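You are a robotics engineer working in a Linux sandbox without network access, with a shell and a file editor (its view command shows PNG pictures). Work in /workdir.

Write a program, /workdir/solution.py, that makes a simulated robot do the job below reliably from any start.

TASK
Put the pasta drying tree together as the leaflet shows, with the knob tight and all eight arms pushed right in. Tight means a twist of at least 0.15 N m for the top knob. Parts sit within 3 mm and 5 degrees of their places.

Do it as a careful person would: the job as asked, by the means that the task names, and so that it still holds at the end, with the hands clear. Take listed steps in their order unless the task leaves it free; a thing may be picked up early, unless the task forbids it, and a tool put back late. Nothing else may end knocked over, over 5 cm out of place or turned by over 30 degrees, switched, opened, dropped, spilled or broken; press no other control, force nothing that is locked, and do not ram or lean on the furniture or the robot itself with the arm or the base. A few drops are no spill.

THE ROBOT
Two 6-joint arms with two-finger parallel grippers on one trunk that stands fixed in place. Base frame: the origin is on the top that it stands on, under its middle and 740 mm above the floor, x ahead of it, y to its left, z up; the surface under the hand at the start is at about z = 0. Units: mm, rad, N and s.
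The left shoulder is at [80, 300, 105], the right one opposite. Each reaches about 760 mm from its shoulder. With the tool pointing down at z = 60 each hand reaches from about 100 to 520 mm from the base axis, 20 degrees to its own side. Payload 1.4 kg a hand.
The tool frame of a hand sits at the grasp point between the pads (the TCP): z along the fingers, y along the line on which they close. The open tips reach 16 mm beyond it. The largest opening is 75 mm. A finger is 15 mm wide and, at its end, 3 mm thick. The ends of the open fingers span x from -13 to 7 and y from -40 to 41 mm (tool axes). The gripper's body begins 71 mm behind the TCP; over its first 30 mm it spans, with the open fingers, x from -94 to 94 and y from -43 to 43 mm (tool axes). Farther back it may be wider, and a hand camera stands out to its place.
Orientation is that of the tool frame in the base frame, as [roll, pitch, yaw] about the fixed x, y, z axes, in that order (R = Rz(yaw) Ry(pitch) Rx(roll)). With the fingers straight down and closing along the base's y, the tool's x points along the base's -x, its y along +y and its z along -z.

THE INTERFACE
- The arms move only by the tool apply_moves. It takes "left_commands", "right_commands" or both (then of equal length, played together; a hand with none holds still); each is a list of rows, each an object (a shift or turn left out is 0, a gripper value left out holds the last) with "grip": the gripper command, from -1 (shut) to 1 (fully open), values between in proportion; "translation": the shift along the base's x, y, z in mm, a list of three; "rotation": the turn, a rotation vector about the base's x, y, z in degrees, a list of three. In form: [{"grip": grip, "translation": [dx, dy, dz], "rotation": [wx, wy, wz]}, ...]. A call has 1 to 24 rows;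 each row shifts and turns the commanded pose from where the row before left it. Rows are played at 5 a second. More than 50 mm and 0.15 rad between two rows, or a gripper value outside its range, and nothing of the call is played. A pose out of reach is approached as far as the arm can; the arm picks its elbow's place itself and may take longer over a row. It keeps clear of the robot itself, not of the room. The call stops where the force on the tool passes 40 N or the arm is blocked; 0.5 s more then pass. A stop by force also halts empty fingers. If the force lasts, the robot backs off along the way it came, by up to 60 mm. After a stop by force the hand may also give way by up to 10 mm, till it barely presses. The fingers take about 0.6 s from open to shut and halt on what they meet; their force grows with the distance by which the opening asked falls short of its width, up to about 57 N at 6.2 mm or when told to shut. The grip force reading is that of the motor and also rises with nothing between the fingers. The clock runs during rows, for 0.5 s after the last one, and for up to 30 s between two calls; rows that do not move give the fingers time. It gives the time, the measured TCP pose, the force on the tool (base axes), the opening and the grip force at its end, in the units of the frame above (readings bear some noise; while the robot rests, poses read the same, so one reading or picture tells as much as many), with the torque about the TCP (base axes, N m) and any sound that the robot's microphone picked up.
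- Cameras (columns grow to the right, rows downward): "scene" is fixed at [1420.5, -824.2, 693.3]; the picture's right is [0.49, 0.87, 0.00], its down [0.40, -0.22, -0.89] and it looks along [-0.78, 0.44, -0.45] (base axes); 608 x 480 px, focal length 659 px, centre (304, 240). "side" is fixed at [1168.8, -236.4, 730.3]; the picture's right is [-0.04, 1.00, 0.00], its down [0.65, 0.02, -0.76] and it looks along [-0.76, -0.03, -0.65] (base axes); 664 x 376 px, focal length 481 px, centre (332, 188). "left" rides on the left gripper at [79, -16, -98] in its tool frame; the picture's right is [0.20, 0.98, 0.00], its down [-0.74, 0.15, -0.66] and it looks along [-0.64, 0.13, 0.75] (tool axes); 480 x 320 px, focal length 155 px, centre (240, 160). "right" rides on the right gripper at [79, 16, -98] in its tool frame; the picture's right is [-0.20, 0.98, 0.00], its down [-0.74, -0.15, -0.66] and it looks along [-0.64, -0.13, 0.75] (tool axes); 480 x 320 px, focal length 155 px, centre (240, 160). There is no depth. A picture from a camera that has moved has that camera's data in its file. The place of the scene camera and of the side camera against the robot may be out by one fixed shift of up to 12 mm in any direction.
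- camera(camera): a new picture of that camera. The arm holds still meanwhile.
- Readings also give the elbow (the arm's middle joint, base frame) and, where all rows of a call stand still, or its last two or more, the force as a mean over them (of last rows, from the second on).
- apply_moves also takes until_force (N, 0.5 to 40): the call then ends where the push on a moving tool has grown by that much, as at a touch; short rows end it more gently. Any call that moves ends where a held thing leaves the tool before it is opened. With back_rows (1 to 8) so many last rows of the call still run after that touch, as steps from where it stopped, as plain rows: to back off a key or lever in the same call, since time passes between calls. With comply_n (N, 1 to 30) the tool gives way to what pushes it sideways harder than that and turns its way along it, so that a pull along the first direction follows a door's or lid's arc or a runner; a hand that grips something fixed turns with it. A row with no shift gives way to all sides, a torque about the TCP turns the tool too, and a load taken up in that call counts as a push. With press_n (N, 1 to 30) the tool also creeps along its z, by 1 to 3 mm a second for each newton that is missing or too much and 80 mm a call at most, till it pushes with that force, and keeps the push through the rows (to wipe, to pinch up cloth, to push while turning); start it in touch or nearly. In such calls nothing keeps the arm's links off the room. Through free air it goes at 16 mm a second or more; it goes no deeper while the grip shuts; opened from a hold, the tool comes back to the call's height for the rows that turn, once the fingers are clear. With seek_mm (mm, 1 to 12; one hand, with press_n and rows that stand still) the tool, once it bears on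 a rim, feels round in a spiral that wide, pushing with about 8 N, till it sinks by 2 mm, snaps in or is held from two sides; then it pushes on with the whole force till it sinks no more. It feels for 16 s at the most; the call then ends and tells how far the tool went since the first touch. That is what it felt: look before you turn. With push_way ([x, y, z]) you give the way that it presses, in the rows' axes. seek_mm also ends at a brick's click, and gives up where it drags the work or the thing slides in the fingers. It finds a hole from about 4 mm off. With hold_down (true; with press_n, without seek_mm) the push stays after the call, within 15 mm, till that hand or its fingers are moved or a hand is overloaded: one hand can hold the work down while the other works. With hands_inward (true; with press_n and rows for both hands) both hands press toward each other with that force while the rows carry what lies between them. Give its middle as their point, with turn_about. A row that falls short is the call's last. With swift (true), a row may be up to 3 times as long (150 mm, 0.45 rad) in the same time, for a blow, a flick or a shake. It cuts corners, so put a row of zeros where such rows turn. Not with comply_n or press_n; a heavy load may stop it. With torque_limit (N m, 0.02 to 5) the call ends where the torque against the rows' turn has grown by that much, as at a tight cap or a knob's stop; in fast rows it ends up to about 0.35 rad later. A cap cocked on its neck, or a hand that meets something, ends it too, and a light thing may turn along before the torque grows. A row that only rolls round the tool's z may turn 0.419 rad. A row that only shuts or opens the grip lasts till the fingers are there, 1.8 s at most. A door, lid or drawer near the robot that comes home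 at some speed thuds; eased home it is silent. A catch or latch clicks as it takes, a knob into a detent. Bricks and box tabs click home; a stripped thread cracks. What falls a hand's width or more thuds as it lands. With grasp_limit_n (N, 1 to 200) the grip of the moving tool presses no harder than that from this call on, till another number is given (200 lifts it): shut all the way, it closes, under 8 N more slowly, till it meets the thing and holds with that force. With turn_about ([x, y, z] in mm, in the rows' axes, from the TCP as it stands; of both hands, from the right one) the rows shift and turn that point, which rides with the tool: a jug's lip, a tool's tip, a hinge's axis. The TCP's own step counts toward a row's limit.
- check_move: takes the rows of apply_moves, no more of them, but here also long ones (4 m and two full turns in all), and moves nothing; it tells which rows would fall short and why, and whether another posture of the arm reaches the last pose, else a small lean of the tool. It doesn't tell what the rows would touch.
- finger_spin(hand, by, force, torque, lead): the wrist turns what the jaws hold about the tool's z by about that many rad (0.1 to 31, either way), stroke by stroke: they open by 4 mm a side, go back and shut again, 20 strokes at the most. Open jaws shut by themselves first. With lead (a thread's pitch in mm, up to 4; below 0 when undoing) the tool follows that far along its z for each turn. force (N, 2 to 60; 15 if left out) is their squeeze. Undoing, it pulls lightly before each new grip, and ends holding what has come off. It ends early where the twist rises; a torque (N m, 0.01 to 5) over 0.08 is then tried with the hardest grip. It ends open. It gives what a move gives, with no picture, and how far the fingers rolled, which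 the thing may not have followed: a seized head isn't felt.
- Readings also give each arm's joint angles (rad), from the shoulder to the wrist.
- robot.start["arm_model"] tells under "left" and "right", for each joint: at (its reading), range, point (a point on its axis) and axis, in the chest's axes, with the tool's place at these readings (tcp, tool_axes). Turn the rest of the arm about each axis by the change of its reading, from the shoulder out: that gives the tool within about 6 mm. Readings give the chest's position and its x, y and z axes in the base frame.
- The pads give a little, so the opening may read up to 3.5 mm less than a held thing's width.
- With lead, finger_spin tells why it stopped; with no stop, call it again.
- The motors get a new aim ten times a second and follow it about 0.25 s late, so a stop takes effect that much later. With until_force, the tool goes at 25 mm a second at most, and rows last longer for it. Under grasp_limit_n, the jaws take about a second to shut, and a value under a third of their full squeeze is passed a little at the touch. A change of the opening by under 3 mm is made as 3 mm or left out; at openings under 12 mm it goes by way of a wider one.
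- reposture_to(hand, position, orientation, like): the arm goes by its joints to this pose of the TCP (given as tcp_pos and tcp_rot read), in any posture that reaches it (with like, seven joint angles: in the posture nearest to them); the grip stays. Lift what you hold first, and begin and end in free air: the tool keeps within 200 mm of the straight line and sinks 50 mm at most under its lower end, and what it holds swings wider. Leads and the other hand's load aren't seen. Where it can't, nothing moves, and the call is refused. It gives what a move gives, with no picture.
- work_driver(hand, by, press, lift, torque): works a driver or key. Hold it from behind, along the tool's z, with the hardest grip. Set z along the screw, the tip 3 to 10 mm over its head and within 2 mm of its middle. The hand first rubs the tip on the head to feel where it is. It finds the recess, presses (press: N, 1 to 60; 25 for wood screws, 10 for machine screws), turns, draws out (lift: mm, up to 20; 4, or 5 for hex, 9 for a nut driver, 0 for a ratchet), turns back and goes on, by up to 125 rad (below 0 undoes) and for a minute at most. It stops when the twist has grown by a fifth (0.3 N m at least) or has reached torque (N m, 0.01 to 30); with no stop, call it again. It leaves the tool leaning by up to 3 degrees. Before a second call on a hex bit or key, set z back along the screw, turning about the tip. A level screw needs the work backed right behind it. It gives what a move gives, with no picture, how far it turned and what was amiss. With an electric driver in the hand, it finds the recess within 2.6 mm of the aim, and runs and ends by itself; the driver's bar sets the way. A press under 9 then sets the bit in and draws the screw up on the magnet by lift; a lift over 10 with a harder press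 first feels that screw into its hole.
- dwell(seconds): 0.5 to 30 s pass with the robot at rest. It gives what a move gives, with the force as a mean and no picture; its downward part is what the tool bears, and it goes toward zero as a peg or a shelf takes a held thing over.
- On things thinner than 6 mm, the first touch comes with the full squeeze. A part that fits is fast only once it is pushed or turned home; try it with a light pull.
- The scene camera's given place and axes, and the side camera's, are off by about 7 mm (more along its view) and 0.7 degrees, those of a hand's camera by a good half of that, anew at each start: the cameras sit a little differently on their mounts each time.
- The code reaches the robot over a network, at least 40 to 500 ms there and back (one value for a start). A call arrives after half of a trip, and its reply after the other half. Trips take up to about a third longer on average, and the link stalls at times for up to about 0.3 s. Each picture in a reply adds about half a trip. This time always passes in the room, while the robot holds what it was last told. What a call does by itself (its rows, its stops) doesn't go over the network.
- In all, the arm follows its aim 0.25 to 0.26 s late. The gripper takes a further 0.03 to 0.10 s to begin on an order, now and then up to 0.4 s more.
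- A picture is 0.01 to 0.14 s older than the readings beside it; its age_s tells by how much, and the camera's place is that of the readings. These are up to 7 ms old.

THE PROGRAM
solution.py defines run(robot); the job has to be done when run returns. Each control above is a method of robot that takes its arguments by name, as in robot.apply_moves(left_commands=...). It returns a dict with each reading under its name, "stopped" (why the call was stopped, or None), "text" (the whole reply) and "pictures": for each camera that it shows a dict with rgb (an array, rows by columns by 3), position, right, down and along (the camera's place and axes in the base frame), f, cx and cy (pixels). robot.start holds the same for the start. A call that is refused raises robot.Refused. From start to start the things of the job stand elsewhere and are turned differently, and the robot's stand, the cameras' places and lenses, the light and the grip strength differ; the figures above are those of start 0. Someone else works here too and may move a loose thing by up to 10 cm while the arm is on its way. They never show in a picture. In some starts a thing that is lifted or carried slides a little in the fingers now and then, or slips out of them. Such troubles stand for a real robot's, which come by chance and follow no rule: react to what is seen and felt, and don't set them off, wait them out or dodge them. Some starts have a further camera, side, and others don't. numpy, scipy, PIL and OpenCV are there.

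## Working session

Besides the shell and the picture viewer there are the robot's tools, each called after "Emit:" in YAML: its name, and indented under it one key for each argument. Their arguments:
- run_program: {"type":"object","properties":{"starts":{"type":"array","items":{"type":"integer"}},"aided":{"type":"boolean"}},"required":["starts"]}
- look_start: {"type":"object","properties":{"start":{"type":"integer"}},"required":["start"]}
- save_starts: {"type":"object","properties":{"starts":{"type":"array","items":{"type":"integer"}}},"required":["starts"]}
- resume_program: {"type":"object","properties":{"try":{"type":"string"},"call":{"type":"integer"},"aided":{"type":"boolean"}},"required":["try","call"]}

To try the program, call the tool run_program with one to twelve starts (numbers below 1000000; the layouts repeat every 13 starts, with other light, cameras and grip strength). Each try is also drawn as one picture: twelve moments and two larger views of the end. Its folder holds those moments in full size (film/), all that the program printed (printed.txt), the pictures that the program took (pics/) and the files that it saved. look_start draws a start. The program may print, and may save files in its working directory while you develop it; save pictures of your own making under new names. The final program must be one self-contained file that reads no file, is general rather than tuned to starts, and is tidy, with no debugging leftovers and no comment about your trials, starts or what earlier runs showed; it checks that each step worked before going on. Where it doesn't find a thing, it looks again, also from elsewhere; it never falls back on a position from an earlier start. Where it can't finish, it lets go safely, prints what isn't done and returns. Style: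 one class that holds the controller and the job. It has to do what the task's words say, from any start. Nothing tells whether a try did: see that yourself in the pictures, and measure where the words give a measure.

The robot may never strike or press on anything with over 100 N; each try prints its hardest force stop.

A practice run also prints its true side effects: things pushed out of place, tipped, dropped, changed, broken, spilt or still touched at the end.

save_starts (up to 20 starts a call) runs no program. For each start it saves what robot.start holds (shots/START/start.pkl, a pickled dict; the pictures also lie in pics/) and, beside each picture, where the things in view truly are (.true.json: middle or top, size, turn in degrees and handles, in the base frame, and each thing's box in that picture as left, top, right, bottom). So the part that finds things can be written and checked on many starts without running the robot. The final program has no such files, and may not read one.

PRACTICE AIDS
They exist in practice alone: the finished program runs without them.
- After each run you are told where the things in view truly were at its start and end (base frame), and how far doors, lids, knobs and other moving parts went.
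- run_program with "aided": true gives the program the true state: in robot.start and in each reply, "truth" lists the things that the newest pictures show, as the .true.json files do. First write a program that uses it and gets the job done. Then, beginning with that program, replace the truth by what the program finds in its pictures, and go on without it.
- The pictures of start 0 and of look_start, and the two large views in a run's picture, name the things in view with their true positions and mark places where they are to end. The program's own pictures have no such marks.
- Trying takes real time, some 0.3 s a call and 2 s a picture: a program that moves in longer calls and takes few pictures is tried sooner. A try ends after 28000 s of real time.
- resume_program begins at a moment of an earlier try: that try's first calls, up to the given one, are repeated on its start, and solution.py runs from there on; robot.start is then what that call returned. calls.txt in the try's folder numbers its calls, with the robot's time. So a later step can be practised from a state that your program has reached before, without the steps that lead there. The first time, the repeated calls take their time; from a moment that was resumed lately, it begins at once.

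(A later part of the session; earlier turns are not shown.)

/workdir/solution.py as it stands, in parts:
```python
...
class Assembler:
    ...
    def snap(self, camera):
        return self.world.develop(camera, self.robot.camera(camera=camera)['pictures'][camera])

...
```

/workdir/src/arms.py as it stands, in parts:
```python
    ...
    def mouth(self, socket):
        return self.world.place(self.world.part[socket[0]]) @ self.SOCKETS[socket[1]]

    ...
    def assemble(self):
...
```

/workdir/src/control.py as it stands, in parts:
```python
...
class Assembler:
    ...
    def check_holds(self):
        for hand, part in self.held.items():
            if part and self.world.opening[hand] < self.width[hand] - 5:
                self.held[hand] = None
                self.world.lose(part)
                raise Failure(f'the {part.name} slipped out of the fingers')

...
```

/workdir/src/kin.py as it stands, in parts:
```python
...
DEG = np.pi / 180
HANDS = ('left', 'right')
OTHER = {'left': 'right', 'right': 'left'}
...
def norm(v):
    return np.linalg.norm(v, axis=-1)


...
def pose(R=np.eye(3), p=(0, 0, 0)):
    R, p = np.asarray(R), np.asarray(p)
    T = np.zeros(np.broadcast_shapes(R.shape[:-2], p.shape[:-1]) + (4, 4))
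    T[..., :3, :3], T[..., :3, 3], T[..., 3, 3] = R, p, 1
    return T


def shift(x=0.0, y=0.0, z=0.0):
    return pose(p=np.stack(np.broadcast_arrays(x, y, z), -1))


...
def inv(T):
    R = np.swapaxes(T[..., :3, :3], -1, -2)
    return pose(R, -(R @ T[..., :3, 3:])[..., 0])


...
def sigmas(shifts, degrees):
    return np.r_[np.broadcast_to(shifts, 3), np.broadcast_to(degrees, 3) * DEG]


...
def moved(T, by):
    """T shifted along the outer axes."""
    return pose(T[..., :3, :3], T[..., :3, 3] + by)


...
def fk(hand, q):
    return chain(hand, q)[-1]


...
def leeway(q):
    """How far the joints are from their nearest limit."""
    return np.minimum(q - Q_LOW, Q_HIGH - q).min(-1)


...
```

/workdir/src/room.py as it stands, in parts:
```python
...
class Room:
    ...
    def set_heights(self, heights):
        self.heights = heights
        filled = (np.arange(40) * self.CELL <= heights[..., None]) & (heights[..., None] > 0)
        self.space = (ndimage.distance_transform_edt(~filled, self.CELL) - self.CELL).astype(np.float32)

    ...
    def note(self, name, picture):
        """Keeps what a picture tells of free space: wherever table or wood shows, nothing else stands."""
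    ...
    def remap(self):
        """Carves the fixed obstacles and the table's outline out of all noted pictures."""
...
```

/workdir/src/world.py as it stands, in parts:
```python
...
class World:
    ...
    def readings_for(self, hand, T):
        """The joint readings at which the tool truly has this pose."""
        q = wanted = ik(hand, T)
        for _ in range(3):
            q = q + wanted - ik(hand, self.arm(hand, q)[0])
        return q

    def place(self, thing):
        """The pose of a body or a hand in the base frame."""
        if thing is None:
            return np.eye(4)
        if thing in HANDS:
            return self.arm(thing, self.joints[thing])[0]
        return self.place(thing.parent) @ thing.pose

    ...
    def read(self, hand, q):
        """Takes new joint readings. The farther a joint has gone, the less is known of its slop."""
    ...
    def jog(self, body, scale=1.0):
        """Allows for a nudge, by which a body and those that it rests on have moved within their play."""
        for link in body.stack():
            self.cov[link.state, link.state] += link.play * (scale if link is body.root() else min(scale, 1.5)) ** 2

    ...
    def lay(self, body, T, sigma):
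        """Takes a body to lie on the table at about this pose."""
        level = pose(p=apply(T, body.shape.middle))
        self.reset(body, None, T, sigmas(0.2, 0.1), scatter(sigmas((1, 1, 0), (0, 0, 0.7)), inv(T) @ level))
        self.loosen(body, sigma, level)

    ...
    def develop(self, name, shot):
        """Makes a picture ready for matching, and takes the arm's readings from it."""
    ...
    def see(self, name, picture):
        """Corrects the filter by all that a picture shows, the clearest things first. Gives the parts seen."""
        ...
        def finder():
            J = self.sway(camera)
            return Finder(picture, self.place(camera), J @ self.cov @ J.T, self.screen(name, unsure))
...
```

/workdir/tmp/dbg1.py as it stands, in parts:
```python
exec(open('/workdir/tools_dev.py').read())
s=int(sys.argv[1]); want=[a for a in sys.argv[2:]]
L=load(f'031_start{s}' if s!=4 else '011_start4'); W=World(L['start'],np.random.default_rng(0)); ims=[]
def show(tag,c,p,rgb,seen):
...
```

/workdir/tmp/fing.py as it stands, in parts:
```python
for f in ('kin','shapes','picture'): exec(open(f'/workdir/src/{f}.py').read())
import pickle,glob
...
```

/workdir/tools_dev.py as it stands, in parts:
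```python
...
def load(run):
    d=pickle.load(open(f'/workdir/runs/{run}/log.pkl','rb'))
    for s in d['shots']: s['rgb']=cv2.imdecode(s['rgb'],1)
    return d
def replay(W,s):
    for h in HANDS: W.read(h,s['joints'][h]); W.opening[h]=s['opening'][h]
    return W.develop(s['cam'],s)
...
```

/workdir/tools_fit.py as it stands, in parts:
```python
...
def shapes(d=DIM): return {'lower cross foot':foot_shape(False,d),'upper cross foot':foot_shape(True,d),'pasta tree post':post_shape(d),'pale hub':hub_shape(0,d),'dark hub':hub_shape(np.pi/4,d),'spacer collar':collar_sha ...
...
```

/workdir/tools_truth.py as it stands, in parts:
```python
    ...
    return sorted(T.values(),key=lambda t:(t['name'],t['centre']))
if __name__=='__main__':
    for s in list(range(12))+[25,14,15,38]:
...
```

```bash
                self.put(hand, self.spots(held, 150))
        for fair in (14, 22, 30):
            self.locate(part)
            start, goal = self.rates_here(part), self.rates(part, goals, way)
            direct, detours = self.choose(part, start, goal), []
            for spot in self.spots(part, 70) if direct[0] > fair else ():
                between = self.rates(part, spot)
                first = self.choose(part, start, between)
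                detours.append((first[0] + min(self.choose(part, between, goal)[0], 1000) + 5, first, spot))
                if detours[-1][0] < fair:
                    break
            cost, first, spot = min(detours, key=lambda detour: detour[0], default=(np.inf, None, None))
            self.say('FETCH', part.name, 'direct %.1f' % direct[0], direct[1], 'detour %.1f' % cost, first and (round(first[0], 1), first[1], spot[:3, 3])) #D
            if direct[0] < cost:
                self.pick(direct[1], part, *direct[2:])
                return direct[1]
            if np.isinf(cost):
                break
            self.pick(first[1], part, *first[2:])
            self.put(first[1], spot)
        raise Failure(f'there is no way to grasp the {part.name}')

    def take(self, hand, part, grasp, width, opening, force):
        """Closes the fingers on a part, with the tool at a pose in the part's frame."""
        world = self.world
        planned = world.place(part) @ grasp
        self.say('TAKE', hand, part.name, untwist(grasp) * U, ik(hand, planned) / DEG) #D
        self.grip(hand, opening)
        self.travel(hand, planned @ shift(z=-self.BACK), planned)
        if not self.expect(part, hand):
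            raise Failure(f"the {part.name} doesn't show")
        tool = world.place(part) @ grasp
        self.say('hover', untwist(inv(planned) @ tool) * U, np.sqrt(np.diag(world.doubt(part, hand))) * U) #D
        if gap(tool, planned)[0] > 15 or gap(tool, planned)[1] > 8 * DEG:
            raise Failure(f'the {part.name} has moved')
        try:
            self.approach(hand, tool, 24 * tool[:3, 2])
            self.expect(part, hand)
            miss, turn = gap(world.place(hand), world.place(part) @ grasp)
            self.say('at grasp', untwist(inv(world.place(hand)) @ world.place(part) @ grasp) * U) #D
            if miss > 12 or turn > 8 * DEG:
                raise Failure(f'the {part.name} has moved')
            if miss > 3 or part.fitted:
                self.settle(hand, world.place(part) @ grasp)
            if not width - 5 < self.grip(hand, 0, force) < width + 3:
                raise Failure(f'the fingers missed the {part.name}')
        except Failure:
            self.release(hand, opening)
            world.jog(part, 3)
            raise

    def pick(self, hand, part, grasp, width):
        """Takes a part and lifts it."""
        world, way = self.world, self.way_out(part)
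        self.take(hand, part, grasp, width, self.gape(width, way), 8 if part.name == 'dowel' else 40)
        world.hold(part, hand)
        world.loosen(part, sigmas((0.7, 4, 0.7), (4, 1.5, 4)), world.place(hand))
        world.constrain(part, hand, grasp, world.place(hand), sigmas((np.inf, 0.4, np.inf), (0.5, np.inf, 0.5)))
        self.held[hand], self.width[hand] = part, width
        self.slide(hand, moved(world.place(hand), way))
        self.examine(hand)
        self.say('lifted', world.opening[hand], untwist(part.pose @ grasp) * U, np.sqrt(np.diag(world.doubt(part, hand))) * U) #D

    def examine(self, hand):
        """Finds how the held part sits in the fingers, where it may have slid."""
        part = self.held[hand]
        for scale in (0.5, 5, 12):
            self.world.jog(part, scale)
            if part in self.look(hand):
                return
        self.check_holds()
        if part.misses > 1:
            raise Failure(f"the {part.name} doesn't show in the fingers")

    def release(self, hand, opening):
        self.held[hand] = None
        self.grip(hand, opening)
        self.back_out(hand, self.world.place(hand) @ shift(z=-self.BACK))

    def put(self, hand, goals):
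        """Sets the held part down on the table."""
        world, part = self.world, self.held[hand]
        goal = self.twin(hand, goals, self.UP)
        self.travel(hand, moved(goal, self.UP) @ inv(part.pose), goal @ inv(part.pose))
        with suppress(Failure):
            self.examine(hand)
        self.check_holds()
        self.slide(hand, moved(goal, -1.5 * EZ) @ inv(part.pose))
        self.say('put', part.name, untwist(inv(goal) @ world.place(part)) * U) #D
        world.lay(part, goal, sigmas((4, 4, 0), (0, 0, 2.5)))
        self.release(hand, self.gape(self.width[hand]))
        self.expect(part, hand)

    # ------------------------------------------------------------ the feet, the post and what goes on it

    def choose_site(self):
        """Where the lower foot is to lie, and the parts that are in the way there."""
        world, room = self.world, self.room
        x, y, yaw = grid(np.arange(200, 440, 10), np.arange(-280, 40, 10), circle(24)[:12])
        sites = shift(x, y) @ rz(yaw)
        foot = world.part['lower foot'].shape.balls[:, :3]
        cross = carry(sites, np.vstack([foot, apply(rz(np.pi / 2), foot)]))
        cost = np.hypot(x - 300, y + 100) / 25 + 100 * ramp(room.lookup(room.table, cross[..., :2]).min(1), 25, 5)
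        nearness = {}
        for part in world.parts:
            if part.name != 'lower foot':
                balls = cross[:, :len(foot) * (1 if part.name == 'upper foot' else 2)]
                nearness[part] = ramp(to_boxes(apply(inv(world.place(part)), balls), part.shape.boxes).min(1), 40, 20)
                cost += (8 if part.name in world.part else 100) * nearness[part]
        best = cost.argmin()
        self.say('site', cost.min(), x[best], y[best], yaw[best] / DEG, [(p.name, n[best]) for p, n in nearness.items() if n[best]]) #D
        return sites[best], [part for part, near in nearness.items() if near[best] > 0.5]

    def lay_foot(self):
        """Clears a site that both arms reach well, and lays the lower foot there."""
        world, foot = self.world, self.world.part['lower foot']
        for body in world.bodies:
            if body.shape:
                self.locate(body)
        self.site, blockers = self.choose_site()
        for part in blockers:
            spots = self.spots(part, 8)
            self.put(self.fetch(part, spots), spots)
        self.put(self.fetch(foot, self.site), self.site)
        foot.fitted = True

    def watch(self, hand, points, tools, near, liking):
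        """Brings the other hand's camera to where it shows these points, if it can. Gives the cameras that do."""
        watched = self.view(OTHER[hand], points, near, near + 130, liking, [self.arm_at(hand, np.array(tools))])
        return [hand] + [OTHER[hand]] * watched

    def mate(self, hand, joint, seat):
        """Lowers the held part into a twin of its seat, watched by both hands. Gives the cameras that show it."""
        world, part, base = self.world, self.held[hand], self.world.part[joint.base]
        nose = (joint.mouth - joint.depth) * EZ
        tip, above = apply(inv(seat), nose), joint.clear + 12

        def tool(height, aside=(0, 0)):
            return world.place(base) @ moved(seat, (*aside, height)) @ inv(part.pose)

        def offset():
            return apply(inv(world.place(base)) @ world.place(part), tip) - nose

        def press(height, aside=(0, 0)):
            self.settle(hand, tool(height, aside), learning=0)
            self.say('  pressed', height, aside, offset(), self.reply[hand + '_ft_force']) #D
            world.jog(base, 0.5)
            world.jog(part, 0.4)
            seen = self.look(*cameras)
            self.say('  looked', offset(), part in seen, base in seen) #D
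            return offset()[2]

        planned = tool(above)
        self.travel(hand, planned, tool(0))
        self.examine(hand)
        mouth = apply(world.place(base), np.outer(joint.mouth + np.array([-12, 0, 12]), EZ))
        own = unit(world.place(world.cameras[hand])[:3, 3] - mouth[1])
        cameras = self.watch(hand, mouth, [tool(joint.depth), tool(0), tool(above)], 130,
                             lambda away: -3 * (away @ own) ** 2 - 2 * away[:, 2] ** 2)
        self.expect(base, *cameras)
        self.say('MATE', part.name, cameras, offset(), ik(hand, tool(0)) / DEG) #D
        if gap(planned, tool(above))[0] > 25 or gap(planned, tool(above))[1] > 15 * DEG:
            raise Failure(f'the {base.name} has moved')
        try:
            self.slide(hand, tool(above), tool(joint.depth + 5))
            self.settle(hand, tool(joint.depth + 5), 3, apply(part.pose, tip))
            self.look(*cameras)
            self.say('  over', offset(), np.sqrt(np.diag(world.doubt(part, base))) * U) #D
            for aside in ((0, 0), (0.8, 0), (-0.8, 0), (0, 0.8), (0, -0.8)):
                self.slide(hand, tool(joint.depth + 1.5, aside))
                if press(joint.depth - 5, aside) < joint.depth - min(2.5, 0.2 * joint.depth):
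                    break
                self.slide(hand, tool(joint.depth + 5))
                self.look(*cameras)
            else:
                raise Failure(f"the {part.name} doesn't go in")
            if joint.depth > 5:
                self.slide(hand, tool(-2), pace=6)
                if press(-3) > 2.5 and press(-6) > 2.5:
                    raise Failure(f"the {part.name} doesn't go right down")
        except Failure:
            if self.held[hand]:
                self.back_out(hand, tool(above))
            else:
                self.seat(part, joint, [hand])
            raise
        return cameras

    def seat(self, part, joint, cameras):
        """Leaves a part in its seat, and makes sure that it stays there."""
        world, hand = self.world, cameras[0]
        world.reset(part, world.part[joint.base], joint.seat, sigmas(0.5, 0.7),
                    scatter(sigmas((0.25, 0.25, 0.05), joint.play)))
        self.release(hand, self.gape(self.width[hand]))
        world.jog(part, 0.5)
        shown = self.expect(part, *cameras)
        self.say('SEATED', part.name, shown, untwist(inv(joint.seat) @ part.pose) * U, self.true(part.name)) #D
        part.fitted = True

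    def fit(self, name):
        world, joint = self.world, self.JOINTS[name]
        part, base, way = world.part[name], world.part[joint.base], (joint.clear + 12) * EZ
        self.locate(base)
        hand = self.fetch(part, world.place(base) @ joint.seat, way)
        seat = inv(world.place(base)) @ self.twin(hand, world.place(base) @ joint.seat, way)
        self.seat(part, joint, self.mate(hand, joint, seat))
EOF
cat > src/knob.py <<'EOF'

    # ------------------------------------------------------------ the knob

    KNOB_HOME, KNOB_GAPE, STEP = 292, 56, 5 * DEG
    KNOB_GRASPS = shift(z=22) @ ry(np.pi - np.arange(50, 95, 10) * DEG)
    TIGHT, DRAG = 0.25, 0.10  # N m: the twist aimed for, and the least that the wrists' friction adds to its reading

    def arc(self, hand, axis, grasps):
        """The tool poses, in clockwise order, of the grasp that can go farthest round an upright axis."""
        count = round(2 * np.pi / self.STEP)
        tools = axis @ rz(-circle(count))[:, None] @ grasps
        flat, scene = tools.reshape(-1, 4, 4), self.room.scene([self.world.part['knob']])
        cost = self.strain(hand, np.array([flat, moved(flat, 22 * EZ)]), self.KNOB_GAPE, scene)
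        runs = np.zeros((2 * count, len(grasps)), int)
        for i, row in enumerate(np.tile(cost.reshape(count, -1) < max(4, cost.min() + 3), (2, 1))):
            runs[i] = (runs[i - 1] + 1) * row
        end, best = np.unravel_index(runs.argmax(), runs.shape)
        return tools[np.arange(end - min(runs.max(), 26) + 1, end + 1) % count, best]

    def start_knob(self):
        """Sets the knob on its stud and gives it a first turn."""
        world, joint = self.world, self.JOINTS['knob']
        knob, post = world.part['knob'], world.part['post']
        self.locate(post)
        top = world.place(post) @ joint.seat
        hand = self.fetch(knob, top, 22 * EZ)
        arc = self.arc(hand, top, inv(knob.pose)[None])
        ends = np.array([arc @ shift(z=-self.BACK)])
        arc = arc[:1 + np.flatnonzero(np.isfinite(self.strain(hand, ends, self.KNOB_GAPE, None))).max(initial=-1)][-13:]
        self.say('first turn', len(arc)) #D
        if len(arc) < 5:
            self.working = hand, ik(hand, self.twin(hand, top, 22 * EZ) @ inv(knob.pose))
            raise Failure("the knob can't be turned as it is held")
        seats = inv(world.place(post)) @ arc @ knob.pose
        cameras = self.mate(hand, joint, seats[0])
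        with suppress(Failure):
            self.slide(hand, *(world.place(post) @ moved(seats[1:], -2 * EZ) @ inv(knob.pose)))
        self.seat(knob, joint, cameras)

    def brace(self, hand, reserved):
        """Holds the post still, clear of reserved balls."""
        world, post = self.world, self.world.part['post']
        poses, _, costs = post.shape.grasps
        grasps = (post.shape.symmetries[:, None] @ poses).reshape(-1, 4, 4)
        tools = world.place(post) @ grasps
        cost = np.tile(costs, 4) + self.fitness(hand, tools, 0.1 * EZ, 28, self.room.scene([post]))
        fit = np.isfinite(cost)
        if not fit.any():
            raise NoWay(f"the {hand} hand can't hold the post")
        cost[fit] += 20 * ramp(self.room.clearance(hand, ik(hand, tools[fit]), 50, None, others=[reserved]), 45, 10)
        self.say('brace', hand, cost.min()) #D
        self.take(hand, post, grasps[cost.argmin()], 28, 50, 40)
        self.bracing = hand

    def tighten(self):
        """Screws the knob down with one hand while the other holds the post."""
        world, knob = self.world, self.world.part['knob']
        self.locate(knob)
        arcs = {hand: self.arc(hand, world.place(knob), self.KNOB_GRASPS) for hand in HANDS}
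        hand = max(HANDS, key=lambda hand: len(arcs[hand]) - 6 * len(self.room.shunned[hand]))
        self.say('TIGHTEN', hand, {h: len(a) for h, a in arcs.items()}) #D
        if len(arcs[hand]) < 6:
            raise Failure('there is no way to turn the knob')
        arc, middle = inv(world.place(knob)) @ arcs[hand], len(arcs[hand]) // 2
        entries = np.array([moved(arc[middle] @ shift(z=-back), up * EZ) for back, up in ((30, 30), (0, 40), (50, 0))])
        entry = entries[self.strain(hand, world.place(knob) @ entries[None], 75, self.room.scene()).argmin()]
        self.grip(hand, self.KNOB_GAPE)
        self.park(hand)
        self.brace(OTHER[hand], self.arm_at(hand, arcs[hand][::3]))
        try:
            self.travel(hand, world.place(knob) @ entry, world.place(knob) @ arc[middle])
            world.jog(knob)
            self.expect(knob, hand)
            try:
                self.slide(hand, *(world.place(knob) @ np.array([entry, *arc[middle::-1]])))
                self.screw(hand, arc)
            finally:
                self.grip(hand, self.KNOB_GAPE)
                at = gap(world.place(knob) @ arc, world.place(hand))[1].argmin()
                way = arc[np.linspace(at, middle, abs(at - middle) + 1).astype(int)]
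                self.back_out(hand, *(world.place(knob) @ np.array([*way, entry])))
        finally:
            self.bracing = None
            self.release(OTHER[hand], 50)
            world.jog(knob)
        self.tight = True

    def screw(self, hand, arc):
        """Turns the knob stroke by stroke, from the arc's start, until both wrists feel that it is tight."""
        world, knob = self.world, self.world.part['knob']
        drags, hard = [self.DRAG], 0
        for _ in range(round(10 * 2 * np.pi / self.STEP / (len(arc) - 1))):
            world.jog(knob, 0.5)
            world.loosen(knob, sigmas((0, 0, 0.1), 0))
            self.expect(knob, hand)
            if gap(world.place(hand), world.place(knob) @ arc[0])[0] > 2.5:
                self.settle(hand, world.place(knob) @ arc[0])
            self.say(' stroke', untwist(inv(world.place(knob) @ arc[0]) @ world.place(hand)) * U, knob.pose[:3, 3], self.true('knob')) #D
            if not 29 < self.grip(hand, 0, 45 if hard < 2 else 200) < 37:
                raise Failure('the fingers missed the knob')
            down = knob.pose[2, 3] < self.KNOB_HOME + 1.8
            for stretch in np.array_split(arc[1:], len(arc) // 6 if down or hard else 1):
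                self.slide(hand, *(world.place(knob) @ stretch), pace=30)
                reading = (self.reply[hand + '_moment'][2] - self.reply[OTHER[hand] + '_moment'][2]) / 2
                twist_ = reading - max(self.DRAG, np.median(drags))
                self.say('   twist %.2f' % twist_, self.reply[hand + '_moment'][2], self.reply[OTHER[hand] + '_moment'][2], self.reply[hand + '_ft_force']) #D
                if (down or hard > 1) and twist_ > (self.TIGHT if hard < 5 else 0.7 * self.TIGHT):
                    return
            self.grip(hand, self.KNOB_GAPE)
            if twist_ > 0.1:
                hard += 1
            else:
                drags.append(reading)
            knob.pose[2, 3] = max(knob.pose[2, 3] - (len(arc) - 1) * self.STEP / (2 * np.pi), self.KNOB_HOME - 0.3)
            self.slide(hand, *(world.place(knob) @ arc[-2::-1]), pace=40)
        raise Failure("the knob doesn't get tight")
EOF
cat > src/arms.py <<'EOF'

    # ------------------------------------------------------------ the arms of the tree

    SOCKETS = rz(circle(4)) @ shift(29, 0, 13) @ ry(np.pi / 2)  # at the mouth, with z outward and x downward
    DEPTH = 17

    def mouth(self, socket):
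        return self.world.place(self.world.part[socket[0]]) @ self.SOCKETS[socket[1]]

    def aim_at(self, socket):
        """The pose of a dowel that is right in a socket, and the way out of there."""
        mouth = self.mouth(socket)
        return mouth @ shift(z=85 - self.DEPTH), 40 * mouth[:3, 2]

    def pair(self):
        """The dowel and the socket to take next, such that those left over suit one another too."""
        world = self.world
        sockets = [socket for socket, dowel in self.arms.items() if not dowel]
        due = [socket for socket in sockets if socket[0] == sockets[0][0]]
        for hand, dowel in self.held.items():
            if dowel:
                return dowel, min(due, key=lambda socket: self.twins(hand, *self.aim_at(socket))[1].min())
        dowels = [dowel for dowel in world.dowels if not dowel.fitted]
        for dowel in dowels:
            self.locate(dowel)
        starts = [self.rates_here(dowel) for dowel in dowels]
        goals = [self.rates(dowels[0], *self.aim_at(socket)) for socket in sockets]
        cost = np.minimum([[self.choose(dowels[0], start, goal)[0] for start in starts] for goal in goals], 40)
        under = ramp(np.array([norm((world.place(dowel) - self.site)[:2, 3]) for dowel in dowels]), 350, 150)
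        chosen = linear_sum_assignment(cost + 6 * np.outer([socket not in due for socket in sockets], under))[1]
        i = max(range(len(due)), key=lambda i: (cost[i, chosen[i]] < 40) * (cost[i, chosen[i]] + 6 * under[chosen[i]]))
        self.say('PAIR', [(s[0][0] + str(s[1]), world.dowels.index(dowels[j]), round(cost[k, j], 1)) for k, (s, j) in enumerate(zip(sockets, chosen))], i) #D
        return dowels[chosen[i]], sockets[i]

    def add_arm(self):
        self.locate(self.world.part['post'])
        dowel, socket = self.pair()
        self.plant(self.fetch(dowel, *self.aim_at(socket)), socket)

    def plant(self, hand, socket):
        """Pushes the held dowel into a socket, following the tree as it gives way, until it goes no deeper."""
        world, dowel, hub = self.world, self.held[hand], self.world.part[socket[0]]
        mouth = self.mouth(socket)
        seat = inv(mouth) @ self.twin(hand, *self.aim_at(socket))
        tip, lift = apply(inv(seat), -self.DEPTH * EZ), 0.6

        def tool(depth):
            return self.mouth(socket) @ moved(seat, (-lift * (depth < 9), 0, self.DEPTH - depth)) @ inv(dowel.pose)

        def offset():
            """How far the dowel's tip is above, beside and inside the mouth."""
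            return apply(inv(self.mouth(socket)) @ world.place(dowel), tip) * [-1, 1, -1]

        def push():
            start, goal, before = self.mouth(socket), tool(5), 0
            for _ in range(8):
                self.slide(hand, blend(world.place(hand), goal, np.array(0.45)))
                self.settle(hand, goal, learning=0.8)
                world.jog(hub, 0.9)
                world.jog(dowel, 0.4)
                seen = self.look(*cameras)
                depth, given = offset()[2], -(inv(start) @ self.mouth(socket))[2, 3]
                self.say('  pushed', offset(), 'given %.1f' % given, dowel in seen, hub in seen, self.truth_in(hub, self.SOCKETS[socket[1]])) #D
                short = self.DEPTH - depth
                if (short < 0.7 and given > 2) or (short < 2 and depth - before < 1 and given > 6):
                    return True
                if given > 20:
                    break
                goal, before = tool(depth + np.clip(13 - given, 1, 6)), depth
            return False

        planned = tool(-30)
        self.travel(hand, planned, tool(25))
        self.examine(hand)
        across = unit(np.cross(world.place(world.cameras[hand])[:3, 3] - mouth[:3, 3], mouth[:3, 2]))
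        cameras = self.watch(hand, apply(mouth, np.outer((2, 14, 40), EZ)),
                             [tool(-30), tool(25), tool(20) @ shift(z=-self.BACK)], 110,
                             lambda away: 3 * (away @ across) ** 2 - 3 * (away @ mouth[:3, 2] - 0.45) ** 2)
        self.expect(hub, *cameras)
        self.say('PLANT', hand, socket, cameras, offset(), ik(hand, tool(0)) / DEG) #D
        if gap(planned, tool(-30))[0] > 25 or gap(planned, tool(-30))[1] > 15 * DEG:
            raise Failure('the tree has moved')
        try:
            self.slide(hand, tool(-24), tool(-8))
            for _ in range(3):
                self.settle(hand, tool(-8), 2, apply(dowel.pose, tip), 0.5)
                self.look(*cameras)
                self.say('  before', offset()) #D
                if norm(offset()[:2] - (lift, 0)) < 1.5:
                    break
            sag = self.sag[hand].copy()
            home = push()
            self.sag[hand] = sag
            if not home:
                raise Failure("an arm doesn't go in")
        except Failure:
            self.back_out(hand, tool(-30))
            world.jog(hub)
            raise
        pivot = self.SOCKETS[socket[1]] @ shift(z=-8)
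        world.reset(dowel, hub, pivot @ ry(3 * DEG) @ shift(z=93 - self.DEPTH), sigmas((0.2, 0.2, 1.5), 0.1),
                    scatter(sigmas((0, 0, 0.3), (0.3, 0.3, 0)), shift(z=-76)))
        world.jog(dowel, 0)
        world.loosen(dowel, sigmas(0, (1, 1, 0)), world.place(hub) @ pivot)
        self.release(hand, self.gape(12, mouth[:3, 2]))
        world.jog(hub)
        self.expect(dowel, *cameras)
        self.say('PLANTED', socket, '%.1f' % self.depth(socket, dowel), self.truth_in(hub, self.SOCKETS[socket[1]])) #D
        self.arms[socket], dowel.fitted, self.checked = dowel, True, False

    def depth(self, socket, dowel):
        return -(inv(self.mouth(socket)) @ self.world.place(dowel) @ shift(z=-85))[2, 3]

    def check_arms(self):
        """Looks at each arm once more; one that is gone or has crept out has to be put in again."""
        world = self.world
        for dowel in self.arms.values():
            world.loosen(dowel, sigmas((0, 0, 2.5), 0))
        seen = Counter()
        for socket, dowel in self.arms.items():
            for _ in range(2):
                if seen[dowel] < 2:
                    seen.update(self.look_at(apply(self.mouth(socket), 70 * EZ), 170, 300))
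        for socket, dowel in self.arms.items():
            self.say('CHECK', socket, seen[dowel], dowel.misses, '%.1f' % self.depth(socket, dowel), self.truth_in(world.part[socket[0]], self.SOCKETS[socket[1]])) #D
            gone = not seen[dowel] and dowel.misses > 1
            if gone or self.depth(socket, dowel) < self.DEPTH - 3:
                self.arms[socket], dowel.fitted = None, False
            if gone:
                world.lose(dowel)
        self.checked = True

    # ------------------------------------------------------------ the job

    def todo(self):
        """The steps that aren't done yet, in the leaflet's order."""
        part = self.world.part
        steps = [('look over the table', self.explored, self.explore),
                 ('lay the lower foot', part['lower foot'].fitted, self.lay_foot)]
        steps += [(f'fit the {name}', part[name].fitted, self.start_knob if name == 'knob' else partial(self.fit, name))
                  for name in self.JOINTS]
        steps += [('tighten the knob', self.tight, self.tighten)]
        steps += [(f'push in arm {i + 1}', i < sum(map(bool, self.arms.values())), self.add_arm) for i in range(8)]
        steps += [('check the arms', self.checked, self.check_arms)]
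        return [(name, step) for name, done, step in steps if not done]

    def recover(self):
        """Gets the arms out of the way after a failure, and takes a fresh look."""
        world = self.world
        if self.working:
            self.room.shunned[self.working[0]].append(self.working[1])
        self.call('dwell', seconds=1)
        with suppress(Failure):
            self.check_holds()
        if self.explored:
            for hand in HANDS:
                with suppress(Failure):
                    self.park(hand)
            self.look(*world.cameras)

    def finish(self):
        """Puts down what is still held and draws both arms back."""
        for hand in HANDS if self.explored else ():
            for _ in range(3):
                with suppress(Failure):
                    if self.held[hand]:
                        self.put(hand, self.spots(self.held[hand], 300))
                    self.park(hand)
                    break

    def assemble(self):
        tries, failure = Counter(), None
        while (todo := self.todo()) and tries[todo[0][0]] < self.TRIES:
            name, step = todo[0]
            tries[name] += 1
            self.say('STEP', name, tries[name]) #D
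            try:
                if failure:
                    self.recover()
                self.working = None
                step()
                self.room.forgive()
                failure = None
            except Failure as error:
                failure = error
                self.say('FAILURE', error) #D
        self.finish()
        if todo:
            print(f"Not done: {', '.join(name for name, _ in todo)}." + (f' At the last try {failure}.' * bool(failure)))


def run(robot):
    Assembler(robot).assemble()
EOF
python3 - <<'EOF'
s=open('/workdir/src/room.py').read()
s=s.replace("""        self.views, self.refused, self.shunned = [], {hand: [] for hand in HANDS}, {hand: [] for hand in HANDS}
        self.elbow_room = self.ELBOW_ROOM
""","""        self.views, self.refused = [], {hand: [] for hand in HANDS}
        self.forgive()
""")
s=s.replace("""    def set_heights(self""","""    def forgive(self):
        \"\"\"Forgets the postures in which a step has failed, and the extra room that the arms had to give each other.\"\"\"
        self.shunned, self.elbow_room = {hand: [] for hand in HANDS}, self.ELBOW_ROOM

    def set_heights(self""")
open('/workdir/src/room.py','w').write(s)
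EOF
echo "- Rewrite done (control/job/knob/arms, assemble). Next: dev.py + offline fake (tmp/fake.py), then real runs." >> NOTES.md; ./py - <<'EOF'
import pickle
d=pickle.load(open('/workdir/runs/031_start0/log.pkl','rb'))
for n,r in d['log'][:60]:
    if n=='camera': print(r.keys()); print(r['text']); break
EOF
```

```text
dict_keys(['stopped', 'text', 'taken'])
taken
```

```bash
cd /workdir; wc -l src/{control,job,knob,arms,room,world}.py; grep -n "def snap" -A2 src/control.py; grep -n "forgive" src/*.py
```

```text
  308 src/control.py
  307 src/job.py
  116 src/knob.py
  193 src/arms.py
  183 src/room.py
  342 src/world.py
 1449 total
213:    def snap(self, camera):
214-        return self.world.develop(camera, self.call('camera', camera=camera)['pictures'][camera])
215-
src/arms.py:182:                self.room.forgive()
src/room.py:18:        self.forgive()
src/room.py:23:    def forgive(self):
```

```bash
cd /workdir; python3 - <<'EOF'
s=open('src/control.py').read()
s=s.replace("self.call('camera', camera=camera)['pictures'][camera])","self.robot.camera(camera=camera)['pictures'][camera])")
open('src/control.py','w').write(s)
s=open('src/job.py').read()
s=s.replace("""                return
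        self.check_holds()
        if part.misses > 1:""","""                return
        self.call('dwell', seconds=0.5)
        self.check_holds()
        if part.misses > 1:""")
open('src/job.py','w').write(s)
s=open('src/arms.py').read()
s=s.replace("        world.jog(dowel, 0)\n","")
open('src/arms.py','w').write(s)
EOF
cat > src/dev.py <<'EOF'


import builtins, pickle, time, os, sys, traceback, copy
_f = open('log.txt', 'w')
np.set_printoptions(precision=2, suppress=True, linewidth=200, legacy='1.25')
def print(*a, **k): builtins.print(*a, file=_f, flush=True)
U = np.array([1, 1, 1, 57.3, 57.3, 57.3])
NAMES={'lower cross foot':'lower foot','upper cross foot':'upper foot','pasta tree post':'post','pale hub':'pale hub','dark hub':'dark hub','spacer collar':'collar','top knob':'knob','drying arm':'dowel'}

class Spy:
    """logs all calls"""
    def __init__(self, robot):
        self.robot = robot; self.start = robot.start; self.log = []; self.shots = []; self.plays = []; self.n = 0; self.truth = robot.start.get('truth'); self.owner = None; self.Refused = robot.Refused; self.t = 0; self.wall = 0
    def __getattr__(self, name):
        if name.startswith('__'): raise AttributeError(name)
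        def f(**kw):
            t0 = time.time(); r = getattr(self.robot, name)(**kw); self.n += 1; self.wall += time.time() - t0
            if r.get('truth'): self.truth = r['truth']
            self.t = r.get('time', self.t)
            self.log.append((self.n, name, {k: v for k, v in r.items() if k not in ('pictures', 'text')}))
            extra = [l for l in r['text'].split('\n') if l and not l.startswith(('left_', 'right_', 'time', 'chest', 'taken', 'every row')) and 'joints allow' not in l]
            if r.get('stopped') or (extra and name != 'camera'): print('  |', self.n, name, r.get('stopped'), extra)
            if name == 'camera':
                w = self.owner.world; p = r['pictures'][kw['camera']]
                self.shots.append(dict(p, rgb=cv2.imencode('.jpg', np.asarray(p['rgb'])[..., ::-1], [1, 93])[1], cam=kw['camera'], n=self.n, joints=dict(w.joints), opening=dict(w.opening), truth=r.get('truth')))
            return r
        return f

class DevPickler(pickle.Pickler):
    def persistent_id(self, o):
        if isinstance(o, type) and globals().get(o.__name__) is o and o.__name__ in ('Shape', 'Body', 'World', 'Room', 'Picture', 'Spy', 'Dev'): return o.__name__
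    def reducer_override(self, o):
        if type(o).__name__ in ('Shape', 'Body', 'World', 'Room', 'Picture'): return object.__new__, (type(o),), o.__dict__
        return NotImplemented
class DevUnpickler(pickle.Unpickler):
    def persistent_load(self, n): return globals()[n]

class Dev(Assembler):
    def __init__(self, robot):
        spy = Spy(robot); super().__init__(spy); spy.owner = self; self.t0 = time.time(); self.c0 = time.process_time()
    def say(self, *a):
        print('[%d #%d t=%.0f]' % (self.robot.n, len(self.robot.shots), self.robot.t), *a)
        if a[0] == 'STEP' and self.explored: self.checkpoint(self.robot.n)
    def look(self, *cameras):
        seen = set(); W = self.world
        for c in cameras:
            s = super().look(c); seen |= s; shot = self.robot.shots[-1]
            shot['camera'] = W.place(W.cameras[c]); shot['parts'] = [(p.name, W.place(p), p in s, W.fits.get(p)) for p in W.parts]
            for e in W.events: self.say('   event', c, *e)
        return seen
    def checkpoint(self, tag):
        state = {k: v for k, v in self.__dict__.items() if k not in ('robot', 'reply', 't0', 'c0')}
        R = self.room; keep = R.views, R.space; R.views, R.space = [None], None
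        G = {p.shape: p.shape.grasps for p in self.world.bodies if p.shape}
        for s in G: s.grasps = None
        with open(f'ck_{tag}.pkl', 'wb') as f: DevPickler(f).dump((state, self.robot.n))
        R.views, R.space = keep
        for s in G: s.grasps = G[s]
    def restore(self, path):
        fresh = self.world; state, n = DevUnpickler(open(path, 'rb')).load(); self.__dict__.update(state); self.robot.n = n
        for a, b in zip(self.world.bodies, fresh.bodies): a.shape = b.shape
        self.room.set_heights(self.room.heights)
    def save(self):
        self.say('END wall %.0f robot %.0f cpu %.0f' % (time.time() - self.t0, self.robot.wall, time.process_time() - self.c0))
        pickle.dump({'log': self.robot.log, 'shots': self.robot.shots, 'start': self.robot.start}, open('log.pkl', 'wb'))
    def true(self, name):
        return [(t['centre'], t['yaw'], t.get('tilt')) for t in self.robot.truth or () if NAMES.get(t['name']) == name]
    def truth_in(self, hub, socket):
        h = [t for t in self.robot.truth or () if NAMES.get(t['name']) == hub.name]
        if not h: return ''
        c = np.array(h[0]['centre']); e = (self.world.place(hub) @ socket @ shift(z=70))[:3, 3]
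        t = min((t for t in self.robot.truth if t['name'] == 'drying arm'), key=lambda t: norm(np.array(t['centre']) - e), default=None)
        return t and 'TRUE %.1f tilt %s' % (114 - norm(np.array(t['centre']) - c), t['tilt'])

RESUME = None
def run(robot):
    d = Dev(robot)
    try:
        if RESUME: d.restore(RESUME)
        d.assemble()
    except Exception:
        print(traceback.format_exc())
    finally:
        d.save()
EOF
cat > mk.sh <<'EOF'
#!/bin/bash
# mk.sh dev [checkpoint] | final
cd /workdir/src; ALL="kin.py shapes.py picture.py finder.py world.py room.py control.py job.py knob.py arms.py"
if [ "$1" = final ]; then cat $ALL | grep -v ' #D$' > ../solution.py
else cat $ALL dev.py > ../solution.py; [ -n "$2" ] && echo "RESUME = '/workdir/runs/$2'" >> ../solution.py; fi
python3 -m py_compile ../solution.py
EOF
cat > tmp/fake.py <<'EOF'
"""Kinematic dry run: real survey pictures replayed, then perfect motion and sight."""
import sys,os,time,pickle,traceback
exec(open('/workdir/tools_dev.py').read())
exec(compile(''.join(open(f'/workdir/src/{f}.py').read() for f in ('control','job','knob','arms')),'asm','exec'))
def surveyed(s):
    L=load(f'031_start{s}' if s!=4 else '011_start4')
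    class R: start=L['start']; Refused=KeyError
    d=Fake(R); W=d.world; c=f'/workdir/tmp/map{s}.npz'
    for cam in W.cameras:
        p=W.develop(cam,L['start']['pictures'][cam]); W.see(cam,p)
        if cam not in HANDS: d.room.note(cam,p)
    for sh in sorted(L['shots'][:-10],key=lambda sh:sh['cam'] in HANDS)+L['shots'][-10:]:
        p=replay(W,sh); W.see(sh['cam'],p)
        if sh['cam'] not in HANDS or any(sh is x for x in L['shots'][-10:]): d.room.note(sh['cam'],p)
    d.room.remap(); d.explored=True
    if s==6: W.lay(W.part['knob'],shift(-146,61),sigmas(1,1))
    for h in HANDS: d.aim[h]=fk(h,W.joints[h])
    return d
class Fake(Assembler):
    t=0; verbose=False; least=99
    def say(self,*a):
        if self.verbose or a[0] in ('FETCH','FAILURE','site','TIGHTEN','brace','first turn','PAIR') : self.out.append(a)
        if self.verbose: print('[%.0f]'%self.t,*a,flush=True)
    def true(self,n): return ''
    def truth_in(self,*a): return ''
    def call(self,name,**k): return self.reply
    def play(self,hand,commands):
        self.t+=0.2*len(commands)+0.8*np.ceil(len(commands)/24)
        self.world.joints[hand]=commands[-1]; self.aim[hand]=fk(hand,commands[-1])
        k=self.world.part['knob']; self.reply=dict(self.reply); self.reply[hand+'_moment']=[0,0,0.9*(k.fitted and k.pose[2,3]<292)]; self.reply[OTHER[hand]+'_moment']=[0,0,0]
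        if leeway(commands).min()<1.2*DEG: self.out.append(('LIMIT',hand,np.round(commands[leeway(commands).argmin()]/DEG)))
    def effort(self,hand,q): return 0*q
    def track(self,hand,r): return r
    def settle(self,hand,T,*a,**k): self.t+=5.5; self.world.joints[hand]=self.world.readings_for(hand,T); self.aim[hand]=fk(hand,self.world.joints[hand])
    def take(self,hand,part,grasp,width,*a): self.w=width; super().take(hand,part,grasp,width,*a)
    def screw(self,*a): self.w=34; super().screw(*a)
    def grip(self,hand,o,force=200): self.t+=2; self.world.opening[hand]=o or self.w; return o or self.w
    def look(self,*cams):
        self.t+=0.6*len(cams); W=self.world
        for h,d in self.held.items():
            if d and d.name=='dowel' and getattr(self,'sock',None):
                X=inv(self.mouth(self.sock))@W.place(d); deep=85-X[2,3]
                if deep>17 and norm(X[:2,3])<5: f=W.part['lower foot']; f.pose=moved(f.pose,-(deep-17)*self.mouth(self.sock)[:3,2])
        return set(W.parts)
    def plant(self,hand,socket): self.sock=socket; super().plant(hand,socket); self.sock=None
    def watch(self,*a):
        c=super().watch(*a)
        if len(c)<2: self.out.append(('unwatched',self.held[c[0]].name))
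        return c
def brief(a):
    if a[0]=='FETCH': return f"{a[1]}:{a[3][0]}{a[2][6:]}"+(f"/{a[4][7:]}" if a[5] else '')
    if a[0]=='PAIR': return 'P'+a[1][a[2]][0]
    return ' '.join(str(x) for x in a)
if __name__=='__main__':
    np.set_printoptions(legacy='1.25')
    for s in [int(a) for a in sys.argv[1:] if a!='-v'] or (0,1,2,3,4,5,6,7,8,9,10,11,25):
        t0=time.time(); Fake.verbose='-v' in sys.argv; d=surveyed(s); d.out=[]
        try: d.assemble()
        except Exception: traceback.print_exc()
        print('==',s,'cpu %.0f robot %.0f'%(time.time()-t0,d.t),' | '.join(map(brief,d.out)),flush=True)
EOF
./mk.sh dev; df -h /workdir | tail -1; timeout 550 ./py tmp/fake.py 4 2>&1 | cut -c1-2500
```

```text
/dev/vda        252G  2.2G   79G   3% /
== 4 cpu 141 robot 1590 site 0.894427190999916 280 -110 14.999999999999998 [] | lower foot:r 4.0 | upper foot:r 4.3 | unwatched upper foot | post:r 6.2 | pale hub:r 13.7 | collar:r 6.2 | dark hub:l inf/12.9 | dark hub:r 0.1 | knob:r 3.6 | first turn 10 | TIGHTEN left {'left': 25, 'right': 17} | brace right 4.353870145487846 | Pp0 | dowel:r 7.0 | Pp1 | dowel:l 5.1 | Pp3 | dowel:l 6.0 | Pp2 | dowel:r 4.2 | unwatched dowel | Pd0 | dowel:r 11.0 | Pd3 | dowel:r 14.1/1013.6 | unwatched dowel | Pd1 | dowel:l 6.8 | unwatched dowel | Pd2 | dowel:r 6.9
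```

```bash
cd /workdir; (timeout 570 ./py -m cProfile -o tmp/prof.out tmp/fake.py 0 2>&1 | cut -c1-1500) & (timeout 570 ./py tmp/fake.py 5 25 2>&1 | cut -c1-2500); wait; python3 -c "
import pstats; p=pstats.Stats('/workdir/tmp/prof.out'); p.sort_stats('cumtime').print_stats(26)" | tail -30 | cut -c1-130
```

```text
== 0 cpu 144 robot 1665 site 2.884441020371191 340 -40 90.0 [] | lower foot:r 4.5 | upper foot:r 4.6 | post:r 10.9 | pale hub:l inf/13.9 | pale hub:r 2.4 | collar:l 6.0 | dark hub:r 15.2/15.0 | dark hub:r 0.2 | knob:l inf/8.6 | knob:l 2.5 | first turn 8 | TIGHTEN left {'left': 25, 'right': 24} | brace right 1.696150493625336 | Pp2 | dowel:r 12.5 | Pp1 | dowel:l 6.6 | Pp0 | dowel:l 5.3 | Pp3 | dowel:r 7.2 | Pd1 | dowel:r 12.3 | Pd0 | dowel:l 5.7 | Pd3 | dowel:r 7.6 | Pd2 | dowel:l 4.9
Not done: fit the post, fit the pale hub, fit the collar, fit the dark hub, fit the knob, tighten the knob, push in arm 1, push in arm 2, push in arm 3, push in arm 4, push in arm 5, push in arm 6, push in arm 7, push in arm 8, check the arms. At the last try there is no way to grasp the post.
== 5 cpu 48 robot 105 site 1.2649110640673518 290 -70 14.999999999999998 [] | lower foot:r 4.2 | upper foot:r 4.5 | unwatched upper foot | post:l inf/inf | FAILURE there is no way to grasp the post | post:l inf/inf | FAILURE there is no way to grasp the post | post:l inf/inf | FAILURE there is no way to grasp the post | post:l inf/inf | FAILURE there is no way to grasp the post | post:l inf/inf | FAILURE there is no way to grasp the post | post:l inf/inf | FAILURE there is no way to grasp the post | post:l inf/inf | FAILURE there is no way to grasp the post | post:l inf/inf | FAILURE there is no way to grasp the post
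Not done: fit the pale hub, fit the collar, fit the dark hub, fit the knob, tighten the knob, push in arm 1, push in arm 2, push in arm 3, push in arm 4, push in arm 5, push in arm 6, push in arm 7, push in arm 8, check the arms. At the last try there is no way to grasp the pale hub.
== 25 cpu 156 robot 162 site 3.394112549695428 360 -160 45.0 [] | lower foot:r 4.4 | upper foot:r 4.3 | post:r 7.2 | unwatched post | pale hub:l inf/inf | FAILURE there is no way to grasp the pale hub | pale hub:l inf/inf | FAILURE there is no way to grasp the pale hub | pale hub:l inf/inf | FAILURE there is no way to grasp the pale hub | pale hub:l inf/inf | FAILURE there is no way to grasp the pale hub | pale hub:l inf/inf | FAILURE there is no way to grasp the pale hub | pale hub:l inf/inf | FAILURE there is no way to grasp the pale hub | pale hub:l inf/inf | FAILURE there is no way to grasp the pale hub | pale hub:l inf/inf | FAILURE there is no way to grasp the pale hub

   ncalls  tottime  percall  cumtime  percall filename:lineno(function)
    548/1    0.007    0.000  144.461  144.461 {built-in method builtins.exec}
        1    0.000    0.000  144.461  144.461 tmp/fake.py:1(<module>)
        1    0.001    0.001  134.827  134.827 asm:902(assemble)
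8514/6381   15.891    0.002  106.503    0.017 /workdir/src/room.py:103(clearance)
      210    0.007    0.000   99.784    0.475 asm:357(rates)
      420    1.356    0.003   99.777    0.238 asm:345(rate)
      656    0.515    0.001   98.427    0.150 asm:336(fitness)
      661    1.131    0.002   97.442    0.147 asm:319(strain)
        8    0.000    0.000   85.031   10.629 asm:767(add_arm)
       15    0.003    0.000   58.258    3.884 asm:404(fetch)
   904933   55.913    0.000   55.913    0.000 {method 'reduce' of 'numpy.ufunc' objects}
        8    0.002    0.000   55.004    6.876 asm:747(pair)
       54    0.000    0.000   40.113    0.743 asm:360(rates_here)
   369612    0.455    0.000   38.934    0.000 /workdir/src/kin.py:28(norm)
        5    0.000    0.000   37.065    7.413 asm:610(fit)
   146003    7.435    0.000   30.696    0.000 /workdir/src/kin.py:257(to_boxes)
     7966    1.422    0.000   25.512    0.003 /workdir/src/room.py:92(own_room)
       66    0.004    0.000   20.239    0.307 asm:183(go)
    47979    8.019    0.000   20.111    0.000 /workdir/src/kin.py:241(to_segment)
       66    0.611    0.009   19.468    0.295 /workdir/src/room.py:130(route)
       38    0.002    0.000   19.313    0.508 asm:198(travel)
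     4968    0.032    0.000   17.606    0.004 asm:181(<lambda>)
     4056    0.150    0.000   14.929    0.004 /workdir/src/room.py:135(passable)
   150422    0.121    0.000   13.564    0.000 {method 'max' of 'numpy.ndarray' objects}
```

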